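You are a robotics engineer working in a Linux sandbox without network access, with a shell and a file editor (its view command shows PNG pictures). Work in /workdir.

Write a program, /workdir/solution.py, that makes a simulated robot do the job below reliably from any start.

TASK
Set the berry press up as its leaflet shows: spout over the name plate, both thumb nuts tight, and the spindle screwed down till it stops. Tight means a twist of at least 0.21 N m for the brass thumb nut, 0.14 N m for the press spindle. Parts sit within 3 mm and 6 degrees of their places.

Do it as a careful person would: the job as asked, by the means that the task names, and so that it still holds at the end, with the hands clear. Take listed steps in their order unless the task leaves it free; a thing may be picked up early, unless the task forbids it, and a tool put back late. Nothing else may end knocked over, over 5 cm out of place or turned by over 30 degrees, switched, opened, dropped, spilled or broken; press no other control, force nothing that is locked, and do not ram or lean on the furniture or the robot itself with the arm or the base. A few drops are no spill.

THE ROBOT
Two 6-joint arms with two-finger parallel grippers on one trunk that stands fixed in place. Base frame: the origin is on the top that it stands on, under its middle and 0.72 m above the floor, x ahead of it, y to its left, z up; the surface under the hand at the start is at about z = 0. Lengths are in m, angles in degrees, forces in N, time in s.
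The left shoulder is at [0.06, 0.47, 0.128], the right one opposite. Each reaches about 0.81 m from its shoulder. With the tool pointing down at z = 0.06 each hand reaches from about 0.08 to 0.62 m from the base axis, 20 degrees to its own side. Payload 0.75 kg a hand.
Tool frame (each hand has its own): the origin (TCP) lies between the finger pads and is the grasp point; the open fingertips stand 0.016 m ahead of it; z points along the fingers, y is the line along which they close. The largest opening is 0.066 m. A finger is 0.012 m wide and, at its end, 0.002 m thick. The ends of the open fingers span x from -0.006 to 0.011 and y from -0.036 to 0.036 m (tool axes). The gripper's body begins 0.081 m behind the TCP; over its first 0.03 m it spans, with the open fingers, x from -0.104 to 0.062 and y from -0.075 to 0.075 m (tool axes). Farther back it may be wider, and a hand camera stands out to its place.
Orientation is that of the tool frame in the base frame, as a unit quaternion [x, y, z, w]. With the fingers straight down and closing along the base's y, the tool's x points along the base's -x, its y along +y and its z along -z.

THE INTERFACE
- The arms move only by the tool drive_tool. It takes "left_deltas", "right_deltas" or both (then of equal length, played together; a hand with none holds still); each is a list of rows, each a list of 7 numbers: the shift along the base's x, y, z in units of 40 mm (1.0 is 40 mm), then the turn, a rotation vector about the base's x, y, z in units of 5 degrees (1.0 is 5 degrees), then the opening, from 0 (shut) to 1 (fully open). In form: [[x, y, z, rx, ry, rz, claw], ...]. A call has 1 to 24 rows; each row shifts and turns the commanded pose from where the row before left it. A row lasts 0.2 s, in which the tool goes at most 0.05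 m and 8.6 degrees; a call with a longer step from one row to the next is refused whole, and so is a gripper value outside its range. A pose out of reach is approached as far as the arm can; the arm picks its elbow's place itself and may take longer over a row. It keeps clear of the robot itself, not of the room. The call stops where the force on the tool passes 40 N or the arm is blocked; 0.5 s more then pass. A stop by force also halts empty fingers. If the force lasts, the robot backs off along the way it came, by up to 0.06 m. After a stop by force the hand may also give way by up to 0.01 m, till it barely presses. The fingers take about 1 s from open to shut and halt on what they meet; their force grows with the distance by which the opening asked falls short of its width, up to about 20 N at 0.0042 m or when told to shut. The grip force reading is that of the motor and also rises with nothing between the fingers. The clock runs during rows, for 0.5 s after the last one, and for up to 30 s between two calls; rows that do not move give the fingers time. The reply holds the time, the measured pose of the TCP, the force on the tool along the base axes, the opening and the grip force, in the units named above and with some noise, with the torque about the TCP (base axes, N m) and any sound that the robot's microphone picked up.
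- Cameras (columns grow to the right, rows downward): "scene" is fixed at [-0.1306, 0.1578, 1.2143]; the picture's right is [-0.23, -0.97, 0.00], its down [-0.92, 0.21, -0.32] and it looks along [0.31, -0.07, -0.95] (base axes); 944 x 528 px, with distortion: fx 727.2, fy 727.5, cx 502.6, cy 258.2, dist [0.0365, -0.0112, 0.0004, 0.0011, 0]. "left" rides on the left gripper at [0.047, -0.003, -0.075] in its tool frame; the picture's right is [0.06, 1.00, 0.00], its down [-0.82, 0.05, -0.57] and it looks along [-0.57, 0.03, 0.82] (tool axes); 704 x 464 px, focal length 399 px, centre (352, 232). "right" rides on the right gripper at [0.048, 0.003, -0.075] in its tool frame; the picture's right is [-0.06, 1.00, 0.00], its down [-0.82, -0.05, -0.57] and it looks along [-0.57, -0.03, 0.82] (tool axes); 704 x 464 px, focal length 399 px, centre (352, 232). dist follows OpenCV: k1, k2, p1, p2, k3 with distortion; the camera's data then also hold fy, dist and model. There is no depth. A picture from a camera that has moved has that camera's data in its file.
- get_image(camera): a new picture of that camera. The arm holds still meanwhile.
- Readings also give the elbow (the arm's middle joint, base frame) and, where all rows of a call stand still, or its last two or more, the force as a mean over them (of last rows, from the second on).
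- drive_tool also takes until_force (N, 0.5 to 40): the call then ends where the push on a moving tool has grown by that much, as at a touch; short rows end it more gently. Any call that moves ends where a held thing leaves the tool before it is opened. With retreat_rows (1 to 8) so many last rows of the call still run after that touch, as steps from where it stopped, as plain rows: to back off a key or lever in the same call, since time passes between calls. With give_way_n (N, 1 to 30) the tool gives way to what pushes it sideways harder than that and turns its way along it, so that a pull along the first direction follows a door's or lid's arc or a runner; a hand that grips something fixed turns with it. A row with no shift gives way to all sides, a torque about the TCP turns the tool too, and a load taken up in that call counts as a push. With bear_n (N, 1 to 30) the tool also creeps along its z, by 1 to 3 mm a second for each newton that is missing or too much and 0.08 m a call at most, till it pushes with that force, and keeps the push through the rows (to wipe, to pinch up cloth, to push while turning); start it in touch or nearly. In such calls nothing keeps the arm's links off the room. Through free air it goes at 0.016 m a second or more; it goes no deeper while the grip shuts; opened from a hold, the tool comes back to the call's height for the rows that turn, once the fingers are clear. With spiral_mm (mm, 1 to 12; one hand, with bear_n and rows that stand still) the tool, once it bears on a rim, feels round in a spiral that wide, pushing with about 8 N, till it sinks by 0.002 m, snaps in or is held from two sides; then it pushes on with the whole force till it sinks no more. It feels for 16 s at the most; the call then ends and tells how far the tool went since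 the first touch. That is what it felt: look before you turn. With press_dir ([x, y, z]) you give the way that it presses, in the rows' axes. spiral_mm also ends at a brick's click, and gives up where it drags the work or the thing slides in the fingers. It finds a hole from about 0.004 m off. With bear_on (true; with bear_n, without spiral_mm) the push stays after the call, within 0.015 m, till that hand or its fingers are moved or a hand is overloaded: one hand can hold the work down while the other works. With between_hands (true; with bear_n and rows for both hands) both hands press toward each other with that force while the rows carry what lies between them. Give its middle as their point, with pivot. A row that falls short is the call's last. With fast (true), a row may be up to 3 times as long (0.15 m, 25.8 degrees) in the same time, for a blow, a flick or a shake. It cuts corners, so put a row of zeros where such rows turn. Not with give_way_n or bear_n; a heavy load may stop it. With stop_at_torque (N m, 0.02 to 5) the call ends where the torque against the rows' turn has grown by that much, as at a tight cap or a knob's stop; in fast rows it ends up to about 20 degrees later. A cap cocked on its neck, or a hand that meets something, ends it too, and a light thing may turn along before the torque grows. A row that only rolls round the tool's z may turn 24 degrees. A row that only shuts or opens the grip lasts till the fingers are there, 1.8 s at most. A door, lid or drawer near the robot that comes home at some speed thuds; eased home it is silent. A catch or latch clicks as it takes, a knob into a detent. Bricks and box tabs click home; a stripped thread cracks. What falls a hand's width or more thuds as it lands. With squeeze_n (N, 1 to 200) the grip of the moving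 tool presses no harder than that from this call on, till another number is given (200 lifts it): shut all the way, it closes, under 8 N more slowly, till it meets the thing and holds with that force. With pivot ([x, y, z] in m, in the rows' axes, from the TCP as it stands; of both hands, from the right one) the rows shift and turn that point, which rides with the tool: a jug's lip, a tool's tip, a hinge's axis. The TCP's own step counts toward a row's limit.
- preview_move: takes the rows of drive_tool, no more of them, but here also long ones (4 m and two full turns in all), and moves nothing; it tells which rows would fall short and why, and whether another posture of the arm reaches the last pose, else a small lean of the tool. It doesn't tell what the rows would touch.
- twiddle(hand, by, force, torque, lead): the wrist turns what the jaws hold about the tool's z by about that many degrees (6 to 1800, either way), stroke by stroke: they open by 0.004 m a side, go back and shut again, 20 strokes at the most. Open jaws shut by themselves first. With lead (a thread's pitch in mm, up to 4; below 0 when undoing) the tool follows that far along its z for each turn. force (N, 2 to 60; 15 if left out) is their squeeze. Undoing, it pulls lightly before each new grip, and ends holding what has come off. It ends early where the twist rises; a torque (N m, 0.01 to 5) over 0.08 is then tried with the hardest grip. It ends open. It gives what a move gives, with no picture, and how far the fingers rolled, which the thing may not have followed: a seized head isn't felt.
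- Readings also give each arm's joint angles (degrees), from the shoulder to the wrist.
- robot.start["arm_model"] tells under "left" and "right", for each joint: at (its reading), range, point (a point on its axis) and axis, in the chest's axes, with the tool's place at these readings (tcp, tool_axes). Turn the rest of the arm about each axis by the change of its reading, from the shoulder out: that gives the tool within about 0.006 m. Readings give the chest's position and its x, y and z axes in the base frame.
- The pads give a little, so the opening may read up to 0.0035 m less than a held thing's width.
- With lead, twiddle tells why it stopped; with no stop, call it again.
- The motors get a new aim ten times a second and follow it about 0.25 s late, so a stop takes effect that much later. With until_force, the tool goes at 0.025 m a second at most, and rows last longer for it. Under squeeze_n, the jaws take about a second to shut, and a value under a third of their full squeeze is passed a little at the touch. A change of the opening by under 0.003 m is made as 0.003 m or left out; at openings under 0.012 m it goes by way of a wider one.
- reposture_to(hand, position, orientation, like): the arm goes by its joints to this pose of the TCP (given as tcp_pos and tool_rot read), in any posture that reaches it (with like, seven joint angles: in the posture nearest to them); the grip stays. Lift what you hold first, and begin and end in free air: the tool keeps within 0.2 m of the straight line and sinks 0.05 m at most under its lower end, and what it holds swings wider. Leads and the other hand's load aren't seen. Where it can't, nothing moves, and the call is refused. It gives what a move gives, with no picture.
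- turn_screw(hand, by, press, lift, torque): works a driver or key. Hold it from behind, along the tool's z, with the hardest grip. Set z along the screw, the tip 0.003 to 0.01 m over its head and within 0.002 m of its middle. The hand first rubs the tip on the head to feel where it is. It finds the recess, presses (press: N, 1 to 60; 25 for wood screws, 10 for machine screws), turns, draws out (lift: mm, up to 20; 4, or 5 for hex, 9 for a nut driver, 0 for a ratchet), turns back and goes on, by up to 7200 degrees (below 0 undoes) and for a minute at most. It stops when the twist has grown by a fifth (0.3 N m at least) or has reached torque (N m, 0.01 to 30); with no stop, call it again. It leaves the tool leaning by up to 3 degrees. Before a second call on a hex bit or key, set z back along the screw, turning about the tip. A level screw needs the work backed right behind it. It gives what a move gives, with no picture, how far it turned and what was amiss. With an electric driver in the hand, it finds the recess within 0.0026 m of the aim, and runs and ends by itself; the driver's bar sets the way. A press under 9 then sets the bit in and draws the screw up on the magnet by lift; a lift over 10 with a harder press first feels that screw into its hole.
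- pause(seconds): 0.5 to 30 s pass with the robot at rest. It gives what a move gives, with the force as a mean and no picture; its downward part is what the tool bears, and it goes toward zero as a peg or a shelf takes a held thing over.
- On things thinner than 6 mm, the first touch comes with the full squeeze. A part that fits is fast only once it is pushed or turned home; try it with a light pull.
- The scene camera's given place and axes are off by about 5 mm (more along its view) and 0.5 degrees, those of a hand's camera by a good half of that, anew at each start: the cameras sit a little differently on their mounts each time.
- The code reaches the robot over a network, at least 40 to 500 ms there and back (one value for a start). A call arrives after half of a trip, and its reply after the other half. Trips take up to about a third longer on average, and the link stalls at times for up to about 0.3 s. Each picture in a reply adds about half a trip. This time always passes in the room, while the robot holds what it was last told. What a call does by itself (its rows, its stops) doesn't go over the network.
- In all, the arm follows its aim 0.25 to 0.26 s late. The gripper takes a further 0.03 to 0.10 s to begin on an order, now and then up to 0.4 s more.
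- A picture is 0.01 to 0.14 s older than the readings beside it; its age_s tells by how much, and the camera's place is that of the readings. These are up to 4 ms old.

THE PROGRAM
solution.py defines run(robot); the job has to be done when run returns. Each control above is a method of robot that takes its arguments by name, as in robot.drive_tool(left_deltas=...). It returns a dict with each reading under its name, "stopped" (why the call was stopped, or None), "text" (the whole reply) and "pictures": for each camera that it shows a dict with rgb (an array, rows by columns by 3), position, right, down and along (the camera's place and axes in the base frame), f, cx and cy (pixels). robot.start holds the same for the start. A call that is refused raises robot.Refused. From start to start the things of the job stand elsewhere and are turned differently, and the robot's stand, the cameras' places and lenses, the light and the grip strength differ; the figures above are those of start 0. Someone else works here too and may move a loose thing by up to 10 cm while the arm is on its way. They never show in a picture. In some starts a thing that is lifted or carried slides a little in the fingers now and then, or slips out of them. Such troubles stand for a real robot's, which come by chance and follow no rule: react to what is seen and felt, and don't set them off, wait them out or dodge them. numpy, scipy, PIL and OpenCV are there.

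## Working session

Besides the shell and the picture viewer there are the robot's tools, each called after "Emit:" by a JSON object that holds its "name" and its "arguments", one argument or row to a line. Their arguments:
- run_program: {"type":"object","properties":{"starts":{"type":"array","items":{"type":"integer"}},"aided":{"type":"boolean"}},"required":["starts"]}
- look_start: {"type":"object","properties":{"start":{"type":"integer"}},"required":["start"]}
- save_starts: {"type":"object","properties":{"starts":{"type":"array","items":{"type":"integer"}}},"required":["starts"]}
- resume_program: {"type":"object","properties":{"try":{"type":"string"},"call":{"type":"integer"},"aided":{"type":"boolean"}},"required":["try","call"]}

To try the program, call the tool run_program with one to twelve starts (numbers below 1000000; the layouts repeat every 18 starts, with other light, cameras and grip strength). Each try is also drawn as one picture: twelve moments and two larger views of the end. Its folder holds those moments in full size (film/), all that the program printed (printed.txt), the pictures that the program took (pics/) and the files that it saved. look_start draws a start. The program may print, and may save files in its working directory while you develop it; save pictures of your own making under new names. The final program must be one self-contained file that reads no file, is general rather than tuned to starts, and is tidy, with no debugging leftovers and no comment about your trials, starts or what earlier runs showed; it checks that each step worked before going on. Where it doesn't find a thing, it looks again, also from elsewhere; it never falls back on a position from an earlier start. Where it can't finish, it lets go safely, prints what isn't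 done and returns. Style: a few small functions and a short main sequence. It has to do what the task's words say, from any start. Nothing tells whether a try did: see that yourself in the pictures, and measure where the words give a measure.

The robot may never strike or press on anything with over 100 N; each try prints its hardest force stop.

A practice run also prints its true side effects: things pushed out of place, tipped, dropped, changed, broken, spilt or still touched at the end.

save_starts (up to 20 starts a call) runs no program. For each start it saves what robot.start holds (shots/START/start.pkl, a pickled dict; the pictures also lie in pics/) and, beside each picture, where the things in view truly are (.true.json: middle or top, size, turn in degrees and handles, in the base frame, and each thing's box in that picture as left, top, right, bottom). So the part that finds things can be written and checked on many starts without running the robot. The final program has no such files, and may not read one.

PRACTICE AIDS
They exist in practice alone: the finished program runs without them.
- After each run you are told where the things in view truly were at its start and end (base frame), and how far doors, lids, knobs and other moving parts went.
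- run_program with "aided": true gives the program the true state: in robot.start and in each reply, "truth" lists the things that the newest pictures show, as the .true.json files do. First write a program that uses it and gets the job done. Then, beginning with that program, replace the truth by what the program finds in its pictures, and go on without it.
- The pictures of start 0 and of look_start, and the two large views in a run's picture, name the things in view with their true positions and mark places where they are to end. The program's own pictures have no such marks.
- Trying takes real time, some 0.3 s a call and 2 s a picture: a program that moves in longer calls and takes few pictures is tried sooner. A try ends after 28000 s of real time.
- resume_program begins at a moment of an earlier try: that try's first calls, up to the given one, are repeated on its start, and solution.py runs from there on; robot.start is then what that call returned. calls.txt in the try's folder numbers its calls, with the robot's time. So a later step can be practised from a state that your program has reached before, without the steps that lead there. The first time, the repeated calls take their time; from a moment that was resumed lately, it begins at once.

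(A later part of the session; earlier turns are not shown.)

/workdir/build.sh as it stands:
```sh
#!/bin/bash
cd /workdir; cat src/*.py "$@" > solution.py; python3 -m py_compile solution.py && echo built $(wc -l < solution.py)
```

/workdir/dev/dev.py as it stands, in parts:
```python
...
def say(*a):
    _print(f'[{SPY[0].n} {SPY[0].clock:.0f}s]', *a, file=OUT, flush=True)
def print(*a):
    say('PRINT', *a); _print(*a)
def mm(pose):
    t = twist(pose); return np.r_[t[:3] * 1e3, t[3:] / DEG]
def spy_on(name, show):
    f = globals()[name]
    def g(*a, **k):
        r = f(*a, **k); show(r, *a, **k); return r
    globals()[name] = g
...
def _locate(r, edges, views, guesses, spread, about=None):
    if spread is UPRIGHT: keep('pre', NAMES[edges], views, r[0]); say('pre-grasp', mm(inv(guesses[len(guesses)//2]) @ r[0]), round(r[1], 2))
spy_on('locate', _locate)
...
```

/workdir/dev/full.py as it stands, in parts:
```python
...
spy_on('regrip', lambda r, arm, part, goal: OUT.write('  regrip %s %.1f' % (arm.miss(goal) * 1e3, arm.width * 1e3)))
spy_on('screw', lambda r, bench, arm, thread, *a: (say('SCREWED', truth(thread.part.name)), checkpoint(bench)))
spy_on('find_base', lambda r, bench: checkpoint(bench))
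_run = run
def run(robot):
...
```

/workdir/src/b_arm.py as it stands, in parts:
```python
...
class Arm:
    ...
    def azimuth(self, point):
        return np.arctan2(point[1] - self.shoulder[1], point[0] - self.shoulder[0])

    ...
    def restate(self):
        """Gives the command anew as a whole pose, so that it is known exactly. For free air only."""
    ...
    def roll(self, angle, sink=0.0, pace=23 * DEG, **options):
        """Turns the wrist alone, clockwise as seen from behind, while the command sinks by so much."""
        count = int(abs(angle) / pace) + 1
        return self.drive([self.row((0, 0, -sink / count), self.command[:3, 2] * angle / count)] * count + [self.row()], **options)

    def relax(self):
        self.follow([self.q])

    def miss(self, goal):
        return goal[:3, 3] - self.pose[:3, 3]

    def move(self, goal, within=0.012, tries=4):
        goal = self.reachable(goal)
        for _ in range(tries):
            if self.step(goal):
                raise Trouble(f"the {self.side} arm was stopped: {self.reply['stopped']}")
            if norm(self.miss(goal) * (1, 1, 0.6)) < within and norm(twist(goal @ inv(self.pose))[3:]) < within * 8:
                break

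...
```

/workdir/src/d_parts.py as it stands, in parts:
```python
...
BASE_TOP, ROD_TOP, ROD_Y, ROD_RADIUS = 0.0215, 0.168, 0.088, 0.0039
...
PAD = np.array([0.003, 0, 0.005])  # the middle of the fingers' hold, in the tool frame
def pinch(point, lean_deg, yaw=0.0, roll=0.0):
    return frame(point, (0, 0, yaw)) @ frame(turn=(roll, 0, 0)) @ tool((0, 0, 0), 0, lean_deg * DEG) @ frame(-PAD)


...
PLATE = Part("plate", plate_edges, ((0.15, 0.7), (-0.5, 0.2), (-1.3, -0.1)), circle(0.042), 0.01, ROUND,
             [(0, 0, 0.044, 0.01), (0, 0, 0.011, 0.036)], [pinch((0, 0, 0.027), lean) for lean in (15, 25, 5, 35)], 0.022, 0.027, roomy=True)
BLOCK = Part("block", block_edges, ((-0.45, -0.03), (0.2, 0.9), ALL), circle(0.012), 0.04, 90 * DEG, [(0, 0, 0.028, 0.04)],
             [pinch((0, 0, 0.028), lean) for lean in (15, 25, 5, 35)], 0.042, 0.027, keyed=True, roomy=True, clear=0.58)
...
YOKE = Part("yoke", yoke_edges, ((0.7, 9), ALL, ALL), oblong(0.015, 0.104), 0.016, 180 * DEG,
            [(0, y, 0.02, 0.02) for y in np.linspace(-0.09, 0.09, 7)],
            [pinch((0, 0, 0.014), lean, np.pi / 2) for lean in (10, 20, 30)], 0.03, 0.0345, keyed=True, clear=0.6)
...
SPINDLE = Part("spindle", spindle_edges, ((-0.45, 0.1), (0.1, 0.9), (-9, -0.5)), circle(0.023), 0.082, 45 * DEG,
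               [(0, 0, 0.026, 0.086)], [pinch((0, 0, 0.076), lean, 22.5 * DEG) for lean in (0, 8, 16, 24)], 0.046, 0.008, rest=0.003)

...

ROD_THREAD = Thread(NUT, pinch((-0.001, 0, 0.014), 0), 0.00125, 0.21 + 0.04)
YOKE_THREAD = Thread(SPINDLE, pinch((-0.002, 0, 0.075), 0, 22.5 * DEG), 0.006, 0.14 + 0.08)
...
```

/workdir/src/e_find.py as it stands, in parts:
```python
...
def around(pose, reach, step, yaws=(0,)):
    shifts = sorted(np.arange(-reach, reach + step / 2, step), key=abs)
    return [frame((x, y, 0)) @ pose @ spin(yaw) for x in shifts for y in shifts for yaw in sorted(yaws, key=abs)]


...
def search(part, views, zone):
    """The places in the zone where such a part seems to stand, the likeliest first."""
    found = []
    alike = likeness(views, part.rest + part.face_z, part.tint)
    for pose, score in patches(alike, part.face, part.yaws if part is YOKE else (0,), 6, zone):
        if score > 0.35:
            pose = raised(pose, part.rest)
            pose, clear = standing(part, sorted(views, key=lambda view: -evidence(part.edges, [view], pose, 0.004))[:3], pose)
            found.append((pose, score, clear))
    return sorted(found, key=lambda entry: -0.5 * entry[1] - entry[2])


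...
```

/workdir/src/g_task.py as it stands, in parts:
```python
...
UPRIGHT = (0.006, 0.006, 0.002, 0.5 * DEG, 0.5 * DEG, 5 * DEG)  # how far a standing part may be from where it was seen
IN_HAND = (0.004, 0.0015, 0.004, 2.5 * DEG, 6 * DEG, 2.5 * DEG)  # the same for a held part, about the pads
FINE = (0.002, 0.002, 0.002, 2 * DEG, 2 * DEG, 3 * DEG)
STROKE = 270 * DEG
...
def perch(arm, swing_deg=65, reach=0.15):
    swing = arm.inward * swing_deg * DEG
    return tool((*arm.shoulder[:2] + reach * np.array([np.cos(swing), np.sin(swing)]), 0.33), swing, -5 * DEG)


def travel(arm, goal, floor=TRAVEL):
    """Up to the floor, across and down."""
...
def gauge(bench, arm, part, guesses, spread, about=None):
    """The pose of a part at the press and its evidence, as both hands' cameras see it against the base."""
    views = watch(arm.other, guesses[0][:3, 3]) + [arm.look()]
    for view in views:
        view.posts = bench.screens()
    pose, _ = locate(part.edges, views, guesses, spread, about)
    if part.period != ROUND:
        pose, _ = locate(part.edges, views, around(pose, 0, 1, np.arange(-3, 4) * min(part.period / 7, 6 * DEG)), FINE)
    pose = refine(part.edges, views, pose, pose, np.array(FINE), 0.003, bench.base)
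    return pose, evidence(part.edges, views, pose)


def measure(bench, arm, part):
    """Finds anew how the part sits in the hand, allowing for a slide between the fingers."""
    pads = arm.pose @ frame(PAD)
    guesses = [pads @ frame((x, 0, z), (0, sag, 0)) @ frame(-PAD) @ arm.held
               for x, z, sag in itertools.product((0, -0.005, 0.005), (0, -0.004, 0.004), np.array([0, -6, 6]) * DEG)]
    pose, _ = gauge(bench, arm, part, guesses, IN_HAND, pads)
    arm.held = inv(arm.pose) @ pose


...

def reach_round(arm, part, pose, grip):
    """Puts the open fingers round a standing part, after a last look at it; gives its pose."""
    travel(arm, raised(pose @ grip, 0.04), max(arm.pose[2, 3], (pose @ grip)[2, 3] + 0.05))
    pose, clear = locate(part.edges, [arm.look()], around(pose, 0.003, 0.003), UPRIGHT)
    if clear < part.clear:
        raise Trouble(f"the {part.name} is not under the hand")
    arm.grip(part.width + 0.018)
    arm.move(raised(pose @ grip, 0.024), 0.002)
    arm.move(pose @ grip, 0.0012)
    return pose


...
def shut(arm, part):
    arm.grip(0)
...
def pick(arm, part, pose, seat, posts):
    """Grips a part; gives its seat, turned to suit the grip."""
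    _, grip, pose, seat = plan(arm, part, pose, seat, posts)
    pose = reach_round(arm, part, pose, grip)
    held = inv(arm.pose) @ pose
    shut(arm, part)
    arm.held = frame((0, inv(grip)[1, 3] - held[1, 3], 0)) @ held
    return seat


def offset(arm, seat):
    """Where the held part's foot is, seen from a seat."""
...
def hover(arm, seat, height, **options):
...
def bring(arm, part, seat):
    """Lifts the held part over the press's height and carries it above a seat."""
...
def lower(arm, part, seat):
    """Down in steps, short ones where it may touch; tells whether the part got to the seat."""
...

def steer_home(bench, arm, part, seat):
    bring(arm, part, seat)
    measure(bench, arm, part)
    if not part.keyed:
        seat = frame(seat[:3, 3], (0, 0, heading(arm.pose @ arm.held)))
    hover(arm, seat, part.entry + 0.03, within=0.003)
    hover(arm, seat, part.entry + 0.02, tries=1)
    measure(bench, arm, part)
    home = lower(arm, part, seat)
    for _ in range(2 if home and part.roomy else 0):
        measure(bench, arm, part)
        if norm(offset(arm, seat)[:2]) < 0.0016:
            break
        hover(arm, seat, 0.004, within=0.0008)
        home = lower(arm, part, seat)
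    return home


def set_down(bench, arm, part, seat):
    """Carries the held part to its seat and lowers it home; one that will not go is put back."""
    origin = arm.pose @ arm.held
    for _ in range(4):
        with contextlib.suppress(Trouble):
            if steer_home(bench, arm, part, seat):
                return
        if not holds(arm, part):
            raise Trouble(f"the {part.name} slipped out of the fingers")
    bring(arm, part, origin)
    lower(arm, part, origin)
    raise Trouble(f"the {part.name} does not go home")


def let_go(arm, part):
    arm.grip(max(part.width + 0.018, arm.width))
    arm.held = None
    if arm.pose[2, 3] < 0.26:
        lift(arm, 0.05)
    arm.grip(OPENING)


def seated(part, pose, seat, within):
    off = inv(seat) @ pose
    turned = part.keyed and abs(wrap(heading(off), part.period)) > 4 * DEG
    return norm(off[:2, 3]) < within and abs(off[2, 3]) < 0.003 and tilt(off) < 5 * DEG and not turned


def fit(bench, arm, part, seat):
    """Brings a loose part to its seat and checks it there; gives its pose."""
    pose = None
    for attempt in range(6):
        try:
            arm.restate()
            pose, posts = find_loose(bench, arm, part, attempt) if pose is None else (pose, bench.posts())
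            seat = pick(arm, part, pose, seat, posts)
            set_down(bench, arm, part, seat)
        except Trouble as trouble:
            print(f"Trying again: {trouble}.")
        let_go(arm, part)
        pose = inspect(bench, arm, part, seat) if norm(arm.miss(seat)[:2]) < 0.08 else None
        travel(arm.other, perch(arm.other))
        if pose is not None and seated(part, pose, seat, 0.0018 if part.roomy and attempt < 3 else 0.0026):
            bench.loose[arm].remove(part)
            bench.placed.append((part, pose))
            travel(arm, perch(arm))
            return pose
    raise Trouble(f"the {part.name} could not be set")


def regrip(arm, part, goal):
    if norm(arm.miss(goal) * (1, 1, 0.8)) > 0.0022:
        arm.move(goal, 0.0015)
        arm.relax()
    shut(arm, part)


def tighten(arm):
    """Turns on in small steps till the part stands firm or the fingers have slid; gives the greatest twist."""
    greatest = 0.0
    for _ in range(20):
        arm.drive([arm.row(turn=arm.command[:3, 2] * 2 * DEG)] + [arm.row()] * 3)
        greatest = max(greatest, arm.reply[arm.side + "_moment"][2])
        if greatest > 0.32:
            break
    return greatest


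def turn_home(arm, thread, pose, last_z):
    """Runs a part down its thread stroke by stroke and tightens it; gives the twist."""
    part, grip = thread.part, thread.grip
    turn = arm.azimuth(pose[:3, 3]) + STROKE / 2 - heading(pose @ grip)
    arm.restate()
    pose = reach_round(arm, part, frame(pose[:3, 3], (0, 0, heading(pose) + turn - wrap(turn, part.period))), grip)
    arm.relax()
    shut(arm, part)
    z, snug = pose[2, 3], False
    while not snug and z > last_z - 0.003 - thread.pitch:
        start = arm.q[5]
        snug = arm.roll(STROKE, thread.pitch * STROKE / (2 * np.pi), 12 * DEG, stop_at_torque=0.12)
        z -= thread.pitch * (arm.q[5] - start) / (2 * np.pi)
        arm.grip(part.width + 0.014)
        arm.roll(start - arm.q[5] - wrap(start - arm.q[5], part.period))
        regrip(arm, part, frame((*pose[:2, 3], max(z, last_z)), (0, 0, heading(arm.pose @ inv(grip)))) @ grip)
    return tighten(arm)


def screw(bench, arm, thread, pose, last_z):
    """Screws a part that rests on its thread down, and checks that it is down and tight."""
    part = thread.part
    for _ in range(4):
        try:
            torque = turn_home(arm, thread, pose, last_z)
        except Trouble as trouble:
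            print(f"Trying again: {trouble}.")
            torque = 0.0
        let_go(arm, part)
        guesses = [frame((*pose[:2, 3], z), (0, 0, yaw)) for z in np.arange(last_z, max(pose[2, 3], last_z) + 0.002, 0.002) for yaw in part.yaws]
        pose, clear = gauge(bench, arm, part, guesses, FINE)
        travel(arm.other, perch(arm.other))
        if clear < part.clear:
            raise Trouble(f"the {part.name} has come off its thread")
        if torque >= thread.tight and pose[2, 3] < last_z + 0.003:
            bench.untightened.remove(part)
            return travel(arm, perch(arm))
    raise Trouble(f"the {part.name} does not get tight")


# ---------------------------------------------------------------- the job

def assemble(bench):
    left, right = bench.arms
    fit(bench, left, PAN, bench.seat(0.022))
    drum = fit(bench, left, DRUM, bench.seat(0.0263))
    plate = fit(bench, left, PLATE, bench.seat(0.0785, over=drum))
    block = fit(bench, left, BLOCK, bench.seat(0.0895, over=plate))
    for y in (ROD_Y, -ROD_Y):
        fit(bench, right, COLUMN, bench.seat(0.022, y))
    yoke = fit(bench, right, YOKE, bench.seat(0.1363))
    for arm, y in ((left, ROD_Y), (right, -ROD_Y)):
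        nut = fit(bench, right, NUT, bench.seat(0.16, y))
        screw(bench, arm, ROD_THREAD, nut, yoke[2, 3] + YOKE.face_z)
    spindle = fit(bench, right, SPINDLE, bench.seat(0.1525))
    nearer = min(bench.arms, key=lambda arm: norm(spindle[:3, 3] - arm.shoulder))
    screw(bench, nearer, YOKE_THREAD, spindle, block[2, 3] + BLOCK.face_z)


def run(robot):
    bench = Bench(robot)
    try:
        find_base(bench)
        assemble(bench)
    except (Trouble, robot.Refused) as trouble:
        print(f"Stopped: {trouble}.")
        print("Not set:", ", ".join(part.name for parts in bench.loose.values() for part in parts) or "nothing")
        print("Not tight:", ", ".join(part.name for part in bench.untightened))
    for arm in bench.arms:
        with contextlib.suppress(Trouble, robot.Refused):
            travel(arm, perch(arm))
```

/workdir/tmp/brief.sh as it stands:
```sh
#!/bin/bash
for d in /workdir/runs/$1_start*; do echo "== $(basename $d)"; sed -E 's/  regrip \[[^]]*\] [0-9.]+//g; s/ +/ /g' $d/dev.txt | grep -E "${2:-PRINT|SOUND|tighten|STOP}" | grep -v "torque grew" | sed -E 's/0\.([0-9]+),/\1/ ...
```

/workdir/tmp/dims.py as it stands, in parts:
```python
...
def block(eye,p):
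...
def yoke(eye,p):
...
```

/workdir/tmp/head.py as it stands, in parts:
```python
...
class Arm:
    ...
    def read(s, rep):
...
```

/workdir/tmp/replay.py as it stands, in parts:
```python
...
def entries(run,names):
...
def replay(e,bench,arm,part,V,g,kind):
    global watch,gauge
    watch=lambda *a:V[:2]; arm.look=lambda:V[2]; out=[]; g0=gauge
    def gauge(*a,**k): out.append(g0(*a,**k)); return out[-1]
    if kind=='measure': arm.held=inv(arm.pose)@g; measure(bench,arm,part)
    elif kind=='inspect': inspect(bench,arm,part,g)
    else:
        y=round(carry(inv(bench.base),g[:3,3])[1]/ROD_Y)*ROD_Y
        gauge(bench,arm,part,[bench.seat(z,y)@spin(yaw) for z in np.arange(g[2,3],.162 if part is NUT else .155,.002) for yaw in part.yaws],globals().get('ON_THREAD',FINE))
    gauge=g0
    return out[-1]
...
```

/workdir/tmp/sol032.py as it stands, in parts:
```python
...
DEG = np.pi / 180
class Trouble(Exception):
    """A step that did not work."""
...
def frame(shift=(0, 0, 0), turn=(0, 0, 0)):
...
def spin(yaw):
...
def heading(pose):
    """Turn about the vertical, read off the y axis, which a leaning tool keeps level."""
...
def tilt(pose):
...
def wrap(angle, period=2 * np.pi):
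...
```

View /workdir/tmp/m.png

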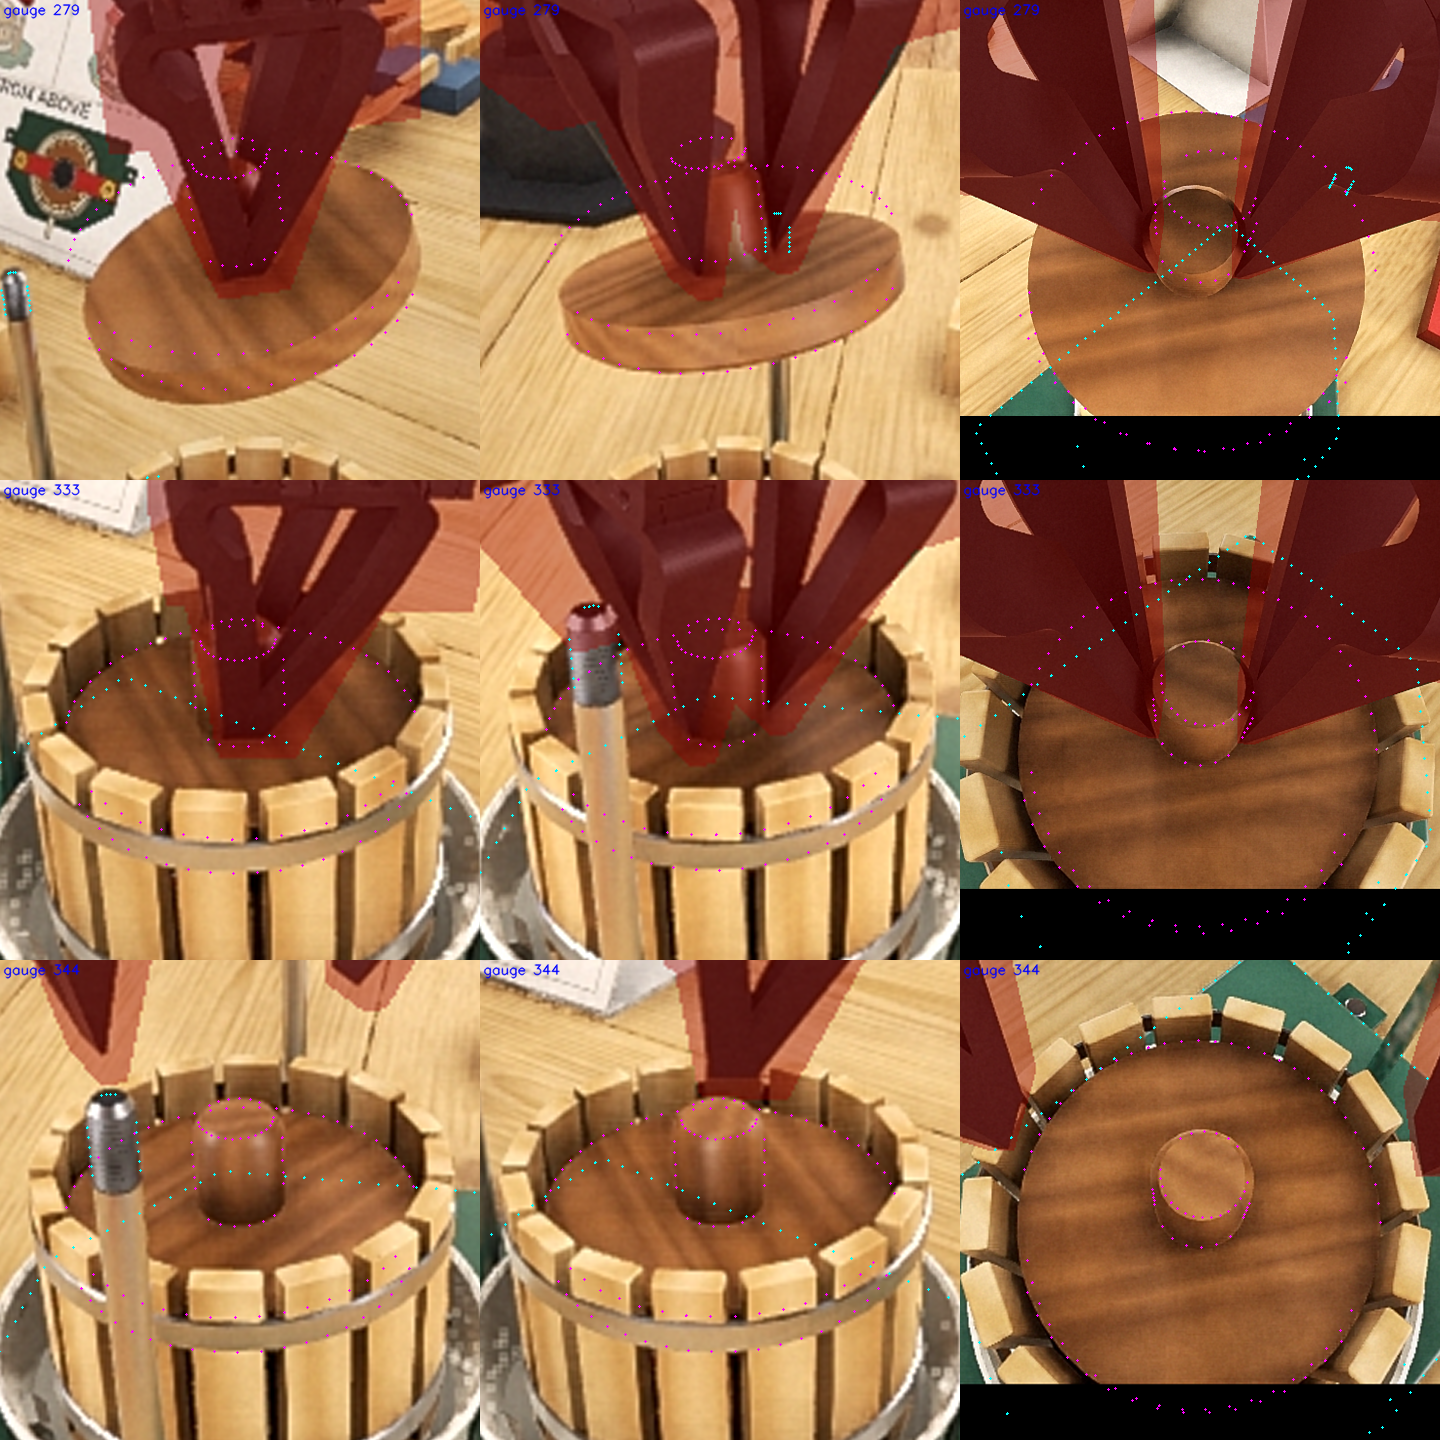

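```bash
cd /workdir && python3 - <<'E'
p='src/g_task.py'; s=open(p).read()
def rep(a,b):
    global s
    assert s.count(a)==1,a
    s=s.replace(a,b)
rep('''FINE = (0.002,''','''ON_THREAD = (0.002, 0.002, 0.0001, 0.02 * DEG, 0.02 * DEG, 5 * DEG)
FINE = (0.002,''')
rep('''    guesses = [pads @ frame((x, 0, z), (0, sag, 0)) @ frame(-PAD) @ arm.held
               for x, z, sag in itertools.product((0, -0.005, 0.005), (0, -0.004, 0.004), np.array([0, -6, 6]) * DEG)]
''','''    slides = itertools.product((0, -0.005, 0.005), (0, -0.004, 0.004, 0.008), sorted(range(-24, 25, 4), key=abs))
    guesses = [pads @ frame((x, 0, z), (0, pivot * DEG, 0)) @ frame(-PAD) @ arm.held for x, z, pivot in slides]
''')
rep('''allowing for a slide between the fingers''','''allowing for a slide and a pivot between the fingers''')
rep('''def reach_round(arm, part, pose, grip):''','''def reach_round(arm, part, pose, grip, spread):''')
rep('''around(pose, 0.003, 0.003), UPRIGHT)''','''around(pose, 0.003, 0.003), spread)''')
rep('''    pose = reach_round(arm, part, pose, grip)
    held''','''    pose = reach_round(arm, part, pose, grip, UPRIGHT)
    held''')
a=s.index('def steer_home('); b=s.index('def set_down(')
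s=s[:a]+'''def seated(part, pose, seat, within):
    off = inv(seat) @ pose
    turned = part.keyed and abs(wrap(heading(off), part.period)) > 4 * DEG
    return norm(off[:2, 3]) < within and abs(off[2, 3]) < max(within, 0.003) and tilt(off) < 5 * DEG and not turned


def steer_home(bench, arm, part, seat):
    """Aims the held part at its seat and lowers it; tells whether it is then seen there."""
    bring(arm, part, seat)
    measure(bench, arm, part)
    if not part.keyed:
        seat = frame(seat[:3, 3], (0, 0, heading(arm.pose @ arm.held)))
    hover(arm, seat, part.entry + 0.03, within=0.003)
    hover(arm, seat, part.entry + 0.02, tries=1)
    measure(bench, arm, part)
    for nudges_left in (2, 1, 0) if part.roomy else (0,):
        if not lower(arm, part, seat):
            return False
        measure(bench, arm, part)
        if not nudges_left or norm(offset(arm, seat)[:2]) < 0.0016:
            return seated(part, arm.pose @ arm.held, seat, 0.004)
        hover(arm, seat, 0.004, within=0.0008)


'''+s[b:]
a=s.index('def seated(',s.index('def let_go(')); b=s.index('def fit(')
s=s[:a]+s[b:]
rep('''    for _ in range(4):
        with contextlib.suppress(Trouble):''','''    for _ in range(6):
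        with contextlib.suppress(Trouble):''')
a=s.index('def regrip('); b=s.index('def tighten(')
s=s[:a]+'''def regrip(arm, part, goal):
    """Brings the hand to rest at the goal with no load on its joints, and shuts it."""
    for _ in range(4):
        if norm(arm.miss(goal)) < 0.0024:
            break
        arm.move(goal, 0.0015)
        arm.relax()
    shut(arm, part)


'''+s[b:]
a=s.index('def turn_home('); b=s.index('# ---------------------------------------------------------------- the job')
s=s[:a]+'''def turn_home(arm, thread, pose, last_z):
    """Runs a part down its thread stroke by stroke; tells whether it then stood firm in two grips running."""
    part, grip = thread.part, thread.grip
    turn = arm.azimuth(pose[:3, 3]) + STROKE / 2 - heading(pose @ grip)
    arm.restate()
    pose = reach_round(arm, part, pose @ spin(turn - wrap(turn, part.period)), grip, ON_THREAD)
    arm.relax()
    start, z, snug, firm = arm.q[5], pose[2, 3], False, 0
    for _ in range(24):
        regrip(arm, part, frame((*pose[:2, 3], max(z, last_z)), (0, 0, heading(arm.pose @ inv(grip)))) @ grip)
        before = arm.q[5]
        if snug:
            snug = tighten(arm) >= thread.tight
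            firm = firm + 1 if snug else 0
        else:
            snug = arm.roll(STROKE, thread.pitch * STROKE / (2 * np.pi), 12 * DEG, stop_at_torque=0.12)
        z -= thread.pitch * (arm.q[5] - before) / (2 * np.pi)
        if firm == 2 or z < last_z - 0.003 - thread.pitch:
            break
        arm.grip(part.width + 0.014)
        arm.roll(start - arm.q[5] - wrap(start - arm.q[5], part.period))
    return firm == 2


def fasten(bench, arm, thread, seat, last_z):
    """Sets a part on its thread, screws it down with this arm, and checks that it is down and tight."""
    part = thread.part
    pose = fit(bench, bench.right, part, seat)
    guesses = [frame((*seat[:2, 3], z), (0, 0, yaw)) for z in np.arange(last_z, seat[2, 3] + 0.002, 0.002) for yaw in part.yaws]
    for _ in range(4):
        try:
            tight = turn_home(arm, thread, frame((*seat[:2, 3], pose[2, 3]), (0, 0, heading(pose))), last_z)
        except Trouble as trouble:
            print(f"Trying again: {trouble}.")
            tight = False
        let_go(arm, part)
        pose, clear = gauge(bench, arm, part, guesses, FINE)
        travel(arm.other, perch(arm.other))
        if clear < part.clear:
            raise Trouble(f"the {part.name} has come off its thread")
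        if tight and pose[2, 3] < last_z + 0.002:
            bench.untightened.remove(part)
            return travel(arm, perch(arm))
    raise Trouble(f"the {part.name} does not get tight")


'''+s[b:]
a=s.index('    for arm, y in ((left, ROD_Y)'); b=s.index('def run(')
s=s[:a]+'''    for arm, y in ((left, ROD_Y), (right, -ROD_Y)):
        fasten(bench, arm, ROD_THREAD, bench.seat(0.16, y), yoke[2, 3] + YOKE.face_z)
    nearer = min(bench.arms, key=lambda arm: norm(bench.base[:3, 3] - arm.shoulder))
    fasten(bench, nearer, YOKE_THREAD, bench.seat(0.1527), block[2, 3] + BLOCK.face_z)


'''+s[b:]
open(p,'w').write(s)
p='src/d_parts.py'; s=open(p).read()
rep("0.022, 0.027, roomy=True)","0.022, 0.027)")
rep("pinch((-0.001, 0, 0.014), 0), 0.00125","pinch((-0.001, 0, 0.017), 0), 0.00125")
rep("0.046, 0.008, rest=0.003)","0.046, 0.008, rest=0.003, clear=0.55)")
open(p,'w').write(s)
p='src/e_find.py'; s=open(p).read()
rep("if score > 0.35:","if score > 0.38:")
open(p,'w').write(s)
p='dev/full.py'; s=open(p).read()
rep("spy_on('screw'","spy_on('fasten'")
s=s.replace("_run = run","""def _turn(arm, thread, pose, last_z, f=turn_home):
    n = len(CALLS)
    try: return f(arm, thread, pose, last_z)
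    finally:
        R = [c[3] for c in CALLS[n:] if arm.side + '_width' in c[3]]
        say('TURNED', round(sum(b[arm.side + '_joint angles'][6] - a[arm.side + '_joint angles'][6] for a, b in zip(R, R[1:]) if min(a[arm.side + '_gripper_force'], b[arm.side + '_gripper_force']) > 15)))
turn_home = _turn
_run = run""")
open(p,'w').write(s)
p='dev/dev.py'; s=open(p).read()
rep("if spread is UPRIGHT:","if spread is UPRIGHT or spread is ON_THREAD:")
rep("guesses[len(guesses)//2]","guesses[0]")
open(p,'w').write(s)
E
sed -i "s/globals().get('ON_THREAD',FINE)/FINE/" tmp/replay.py
cat > tmp/t40.py <<'E'
import sys; argv=sys.argv; sys.argv=argv[:1]
exec(open('/workdir/tmp/replay.py').read())
import collections; S=collections.defaultdict(list); T=[]
for run in argv[2:]:
    for x in entries(run,argv[1]):
        e,bench,arm,part,V,g,kind=x; t=time.time(); p,c=replay(*x); T.append(time.time()-t); d=mm(inv(e['pose'])@p); S[part.name,kind].append(c)
        if norm(d[:3])>2 or norm(d[3:5])>2.5: print(run[-2:],e['n'],part.name,kind[:2],'old',mm(inv(bench.base)@e['pose'])[:5],'new',mm(inv(bench.base)@p)[:5],'moved',mm(inv(g)@p),round(c,2),flush=True)
print(*[f'{k[0]}-{k[1][:2]} {min(v):.2f}/{np.median(v):.2f}' for k,v in S.items()],'time',np.mean(T),max(T))
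E
export OMP_NUM_THREADS=1; P=pan,drum,plate,block,column,yoke,nut,spindle; (python3 tmp/t40.py $P 032_start1 032_start12 032_start3 033_start20 > tmp/a.txt 2>&1 & python3 tmp/t40.py $P 033_start22 033_start23 033_start32 032_start8 > tmp/b.txt 2>&1; wait); cat tmp/a.txt tmp/b.txt | sed -E 's/ +/ /g'
```

```text
t1 796 spindle me old [ 2. -2.1 193.8 -1.6 -0.4] new [ 2.6 -0.1 194.1 -0.2 -1.2] moved [ 0.8 -0.8 2. -0.7 -0.8 0.2] 0.94
t1 803 spindle me old [ -0.4 0. 179.9 -0. 0.4] new [ 0.3 2. 180.4 1.4 -0.7] moved [ 1.9 1. 0.5 0.8 -1.4 -0.1] 0.93
t1 911 spindle sc old [ 2.1 -0.6 128.6 0.1 -1.8] new [ -0. 2. 129.2 1.1 0.1] moved [-0.3 2.4 -0.1 1.1 0.1 7.6] 0.86
12 267 plate me old [ 0.5 0.9 79.7 -1.6 0.1] new [ 1.4 -0.5 77.7 0.3 -0.4] moved [ 0.5 1.6 0.3 0.6 -0.2 0. ] 0.59
12 975 spindle sc old [ -0.6 1. 126.7 0.3 0.9] new [ 0.1 2.2 128.5 1.3 0.2] moved [ 0.1 2.2 -0.3 1.3 0.3 22.2] 0.85
t3 968 spindle sc old [ 0.5 -1.7 129.5 -2. -0.8] new [ 1.5 2.2 129.6 1.1 -1.4] moved [ 2.1 3.3 0.3 1.1 -1.4 10.8] 0.89
t3 1007 spindle sc old [ -0.6 0.5 128.1 -0. 0.2] new [ 1.1 1.9 129.4 1. -1.3] moved [ 0.7 3.5 0. 1. -1.3 1.3] 0.78
20 877 spindle me old [ 3. 8.4 194.5 6.5 -3.2] new [ 2.8 -0.2 195.8 0.9 -1.1] moved [ 0.1 -1.3 2.7 -0. -1.3 -0.3] 0.91
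20 884 spindle me old [ -1.8 -6.8 180.2 -3.9 2.7] new [ -1.8 -9.7 180.9 -5.8 3.2] moved [-6.6 -5.5 2.3 -3.7 4.6 -0.5] 0.91
pan-me 0.79/0.91 pan-in 0.93/0.94 drum-me 0.73/0.77 drum-in 0.80/0.80 plate-me 0.57/0.71 plate-in 0.61/0.64 block-me 0.72/0.87 block-in 0.82/0.83 column-me 0.91/0.92 column-in 0.81/0.85 yoke-me 0.91/0.93 yoke-in 0.83/0.90 nut-me 0.84/0.89 nut-in 0.85/0.88 nut-sc 0.79/0.83 spindle-me 0.86/0.89 spindle-in 0.88/0.89 spindle-sc 0.76/0.83 time 0.6964352973207029 1.5628116130828857
22 273 plate me old [ 3.1 -0.1 85.9 2.2 -7.2] new [-1.1 0.8 78.6 1.1 -1. ] moved [ 0.9 0.5 0.5 1.2 -0.9 0. ] 0.55
22 287 plate me old [-1.3 3. 88.8 2.4 -6.1] new [ -0.2 3.4 83.3 0.7 -15.1] moved [ 1.7 -0.1 -1. 1.5 -14.8 0.8] 0.5
22 1056 spindle me old [ -5.8 7.6 195.7 5.6 -2.2] new [ -6. -0.1 197.1 0.9 0. ] moved [ 0.5 -0.4 1.9 0.5 -0.5 -0.1] 0.91
22 1135 spindle sc old [ -1.2 4. 150.9 2.2 0.7] new [ 0.4 1.2 151.5 -0.1 -0.2] moved [ 1. -0.2 22.4 -0.1 -0.2 -1.6] 0.79
22 1196 spindle sc old [ -2.6 3.3 129.2 1.5 0.2] new [ 1.3 -0. 129.5 -1.2 -1.1] moved [ 1.5 -4.5 0.3 -1.3 -0.9 40. ] 0.8
32 211 plate me old [ 6.1 -4. 84.2 -2. -6.2] new [ 0.4 1.6 78.6 -0.3 -0.4] moved [-0.5 -0.2 0.3 -0.1 -0.5 0. ] 0.56
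32 279 plate me old [ 1.5 -0.9 200.1 1.4 -6. ] new [ 3.9 -1.7 193.9 -6.7 -14.3] moved [ 3.6 0.6 1.3 -1. -15.5 0.1] 0.66
32 286 plate me old [ 1.4 2.3 118.1 1.3 -6.3] new [ 1.6 0.1 114.9 -6. -8.6] moved [ 1.7 0. -6.3 -2.4 -10.4 0.4] 0.65
t8 998 spindle sc old [ -2.9 -4.2 128.9 -1.9 2.4] new [ 0.7 -1.1 129.6 -0.7 -0.4] moved [ 0.9 -0.1 0.3 -0.7 -0.4 2.8] 0.87
pan-me 0.77/0.91 pan-in 0.94/0.95 drum-me 0.73/0.77 drum-in 0.77/0.80 plate-me 0.50/0.67 plate-in 0.63/0.67 block-me 0.74/0.87 block-in 0.81/0.83 column-me 0.88/0.92 column-in 0.85/0.87 yoke-me 0.92/0.93 yoke-in 0.84/0.89 nut-me 0.82/0.90 nut-in 0.83/0.88 nut-sc 0.80/0.90 spindle-me 0.91/0.92 spindle-in 0.85/0.87 spindle-sc 0.79/0.83 time 0.6914958382210536 1.6082401275634766
```

```bash
cd /workdir && sed -i 's/if tight and pose\[2, 3\] < last_z + 0.002:/if tight and pose[2, 3] < last_z + 0.003:/' src/g_task.py && sed -i 's/0.046, 0.008, rest=0.003/0.047, 0.008, rest=0.003/' src/d_parts.py && ./build.sh dev/dev.py dev/full.py && python3 -m pyflakes solution.py 2>/dev/null | head
```

```text
built 1334
```

Emit:
{"name": "run_program", "arguments": {
  "starts": [27,40]
}}

```text
start 27: the program ran to its end; ended at 1718 s after 941 calls; force stops 0; side effects: none; picture: runs/035_start27/film.png
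truly, at the start (base frame, m): juice pan middle [0.155, 0.226, 0.013], turned -116.0 degrees; slatted press drum middle [0.287, 0.374, 0.038], turned -110.0 degrees; pressing plate middle [0.419, 0.268, 0.018], turned -120.0 degrees; pressure block middle [0.399, 0.167, 0.02], turned -112.0 degrees; red yoke middle [0.078, -0.231, 0.012], turned -76.0 degrees; oak column middle [0.278, -0.31, 0.082], turned -115.0 degrees; oak column middle [0.253, -0.364, 0.082], turned -115.0 degrees; press spindle middle [0.217, -0.441, 0.047], turned -115.0 degrees; brass thumb nut middle [0.315, -0.181, 0.008], turned -124.0 degrees; brass thumb nut middle [0.168, -0.317, 0.008], turned -125.0 degrees; spindle holder middle [0.247, -0.378, 0.023], turned -115.0 degrees; carousel leaflet middle [0.387, -0.519, 0.133], turned 76.0 degrees; sheep turntable middle [0.614, -0.349, 0.084], turned 76.0 degrees; press leaflet middle [0.608, 0.291, 0.133], turned -104.0 degrees
truly, at the end (base frame, m): juice pan middle [0.209, -0.042, 0.037], turned -104.0 degrees; slatted press drum middle [0.227, -0.045, 0.066], turned -153.0 degrees; pressing plate middle [0.226, -0.046, 0.096], turned -149.0 degrees; pressure block middle [0.226, -0.045, 0.11], turned -105.0 degrees; red yoke middle [0.226, -0.047, 0.148], turned -104.0 degrees; oak column middle [0.248, 0.039, 0.08], turned -39.0 degrees; oak column middle [0.205, -0.132, 0.08], turned -9.0 degrees; press spindle middle [0.226, -0.047, 0.174], turned -120.0 degrees; brass thumb nut middle [0.205, -0.131, 0.162], turned -50.0 degrees; brass thumb nut middle [0.247, 0.04, 0.162], turned -59.0 degrees; spindle holder middle [0.246, -0.379, 0.023], turned -115.0 degrees; carousel leaflet middle [0.387, -0.519, 0.133], turned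 76.0 degrees

start 40: the program ran to its end; ended at 1822 s after 966 calls; force stops 0; side effects: none; picture: runs/035_start40/film.png
truly, at the start (base frame, m): juice pan middle [0.14, 0.194, 0.013], turned -85.0 degrees; slatted press drum middle [0.307, 0.401, 0.038], turned -80.0 degrees; pressing plate middle [0.433, 0.288, 0.018], turned -109.0 degrees; pressure block middle [0.333, 0.16, 0.02], turned -61.0 degrees; red yoke middle [0.126, -0.149, 0.012], turned -94.0 degrees; oak column middle [0.298, -0.278, 0.082], turned -101.0 degrees; oak column middle [0.286, -0.337, 0.082], turned -101.0 degrees; press spindle middle [0.269, -0.42, 0.047], turned -101.0 degrees; brass thumb nut middle [0.294, -0.192, 0.008], turned -64.0 degrees; brass thumb nut middle [0.176, -0.289, 0.008], turned -94.0 degrees; spindle holder middle [0.283, -0.352, 0.023], turned -101.0 degrees; carousel leaflet middle [0.425, -0.47, 0.133], turned 78.0 degrees; sheep turntable middle [0.645, -0.291, 0.084], turned 78.0 degrees
truly, at the end (base frame, m): juice pan middle [0.229, 0.001, 0.037], turned -103.0 degrees; slatted press drum middle [0.246, -0.002, 0.066], turned -152.0 degrees; pressing plate middle [0.247, -0.003, 0.096], turned -120.0 degrees; pressure block middle [0.248, -0.003, 0.11], turned -11.0 degrees; red yoke middle [0.246, -0.004, 0.148], turned -102.0 degrees; oak column middle [0.264, 0.083, 0.08], turned -6.0 degrees; oak column middle [0.228, -0.089, 0.08], turned -7.0 degrees; press spindle middle [0.246, -0.004, 0.174], turned -117.0 degrees; brass thumb nut middle [0.228, -0.089, 0.162], turned -74.0 degrees; brass thumb nut middle [0.264, 0.083, 0.162], turned -11.0 degrees; spindle holder middle [0.283, -0.351, 0.023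], turned -102.0 degrees; carousel leaflet middle [0.425, -0.47, 0.133], turned 78.0 degrees
```

```bash
cd /workdir && tmp/brief.sh 035 "PRINT|SOUND|tighten|TURNED|STOP|PLACED (drum|plate|block)" 170
```

```text
== 035_start27
[166 299s] PLACED drum [ 0.8 1. 27. -0. 0.1 -162. ] []
[231 404s] PLACED plate [ -0.5 -0. 79.4 1.3 -1. -46.7] []
[296 509s] PLACED block [-0.3 1.3 89.4 0.4 -0.5 -1.5] []
[645 1130s] tighten 0.39 [18 27 31 0.39] grip 33.6
[653 1141s] tighten 0.41 [18 27 31 39 29 0.41] grip 32.8
[653 1141s] TURNED -2171
[782 1415s] tighten 0.36 [3 31 0.36] grip 33.5
[786 1421s] tighten 0.37 [3 31 36 0.37] grip 33.2
[786 1421s] TURNED 2146
[917 1676s] tighten 0.33 [21 18 24 25 28 32 29 31 0.33] grip 33.2
[925 1688s] tighten 0.47 [21 18 24 25 28 32 29 31 33 0.47] grip 33.4
[925 1688s] TURNED 1454
== 035_start40
[165 311s] PLACED drum [ -0. 0.8 26.8 0.2 -0.3 -163. ] []
[261 468s] PLACED plate [ 1.7 1.4 78.9 0.6 -0.7 -45.3] []
[326 577s] PLACED block [ 1.5 0.8 89.4 0. -0.5 0.5] []
[666 1207s] tighten 0.33 [22 26 0.33] grip 30.4
[670 1214s] tighten 0.34 [22 26 33 0.34] grip 30.0
[670 1214s] TURNED -2154
[801 1496s] tighten 0.34 [2 24 28 0.34] grip 30.1
[806 1504s] tighten 0.33 [2 24 28 34 32 0.33] grip 30.0
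[806 1504s] TURNED 2158
[946 1784s] tighten 0.53 [18 18 2 27 26 29 29 28 31 0.53] grip 29.6
[950 1790s] tighten 0.5 [18 18 2 27 26 29 29 28 31 53 0.5] grip 30.4
[950 1790s] TURNED 1453
```

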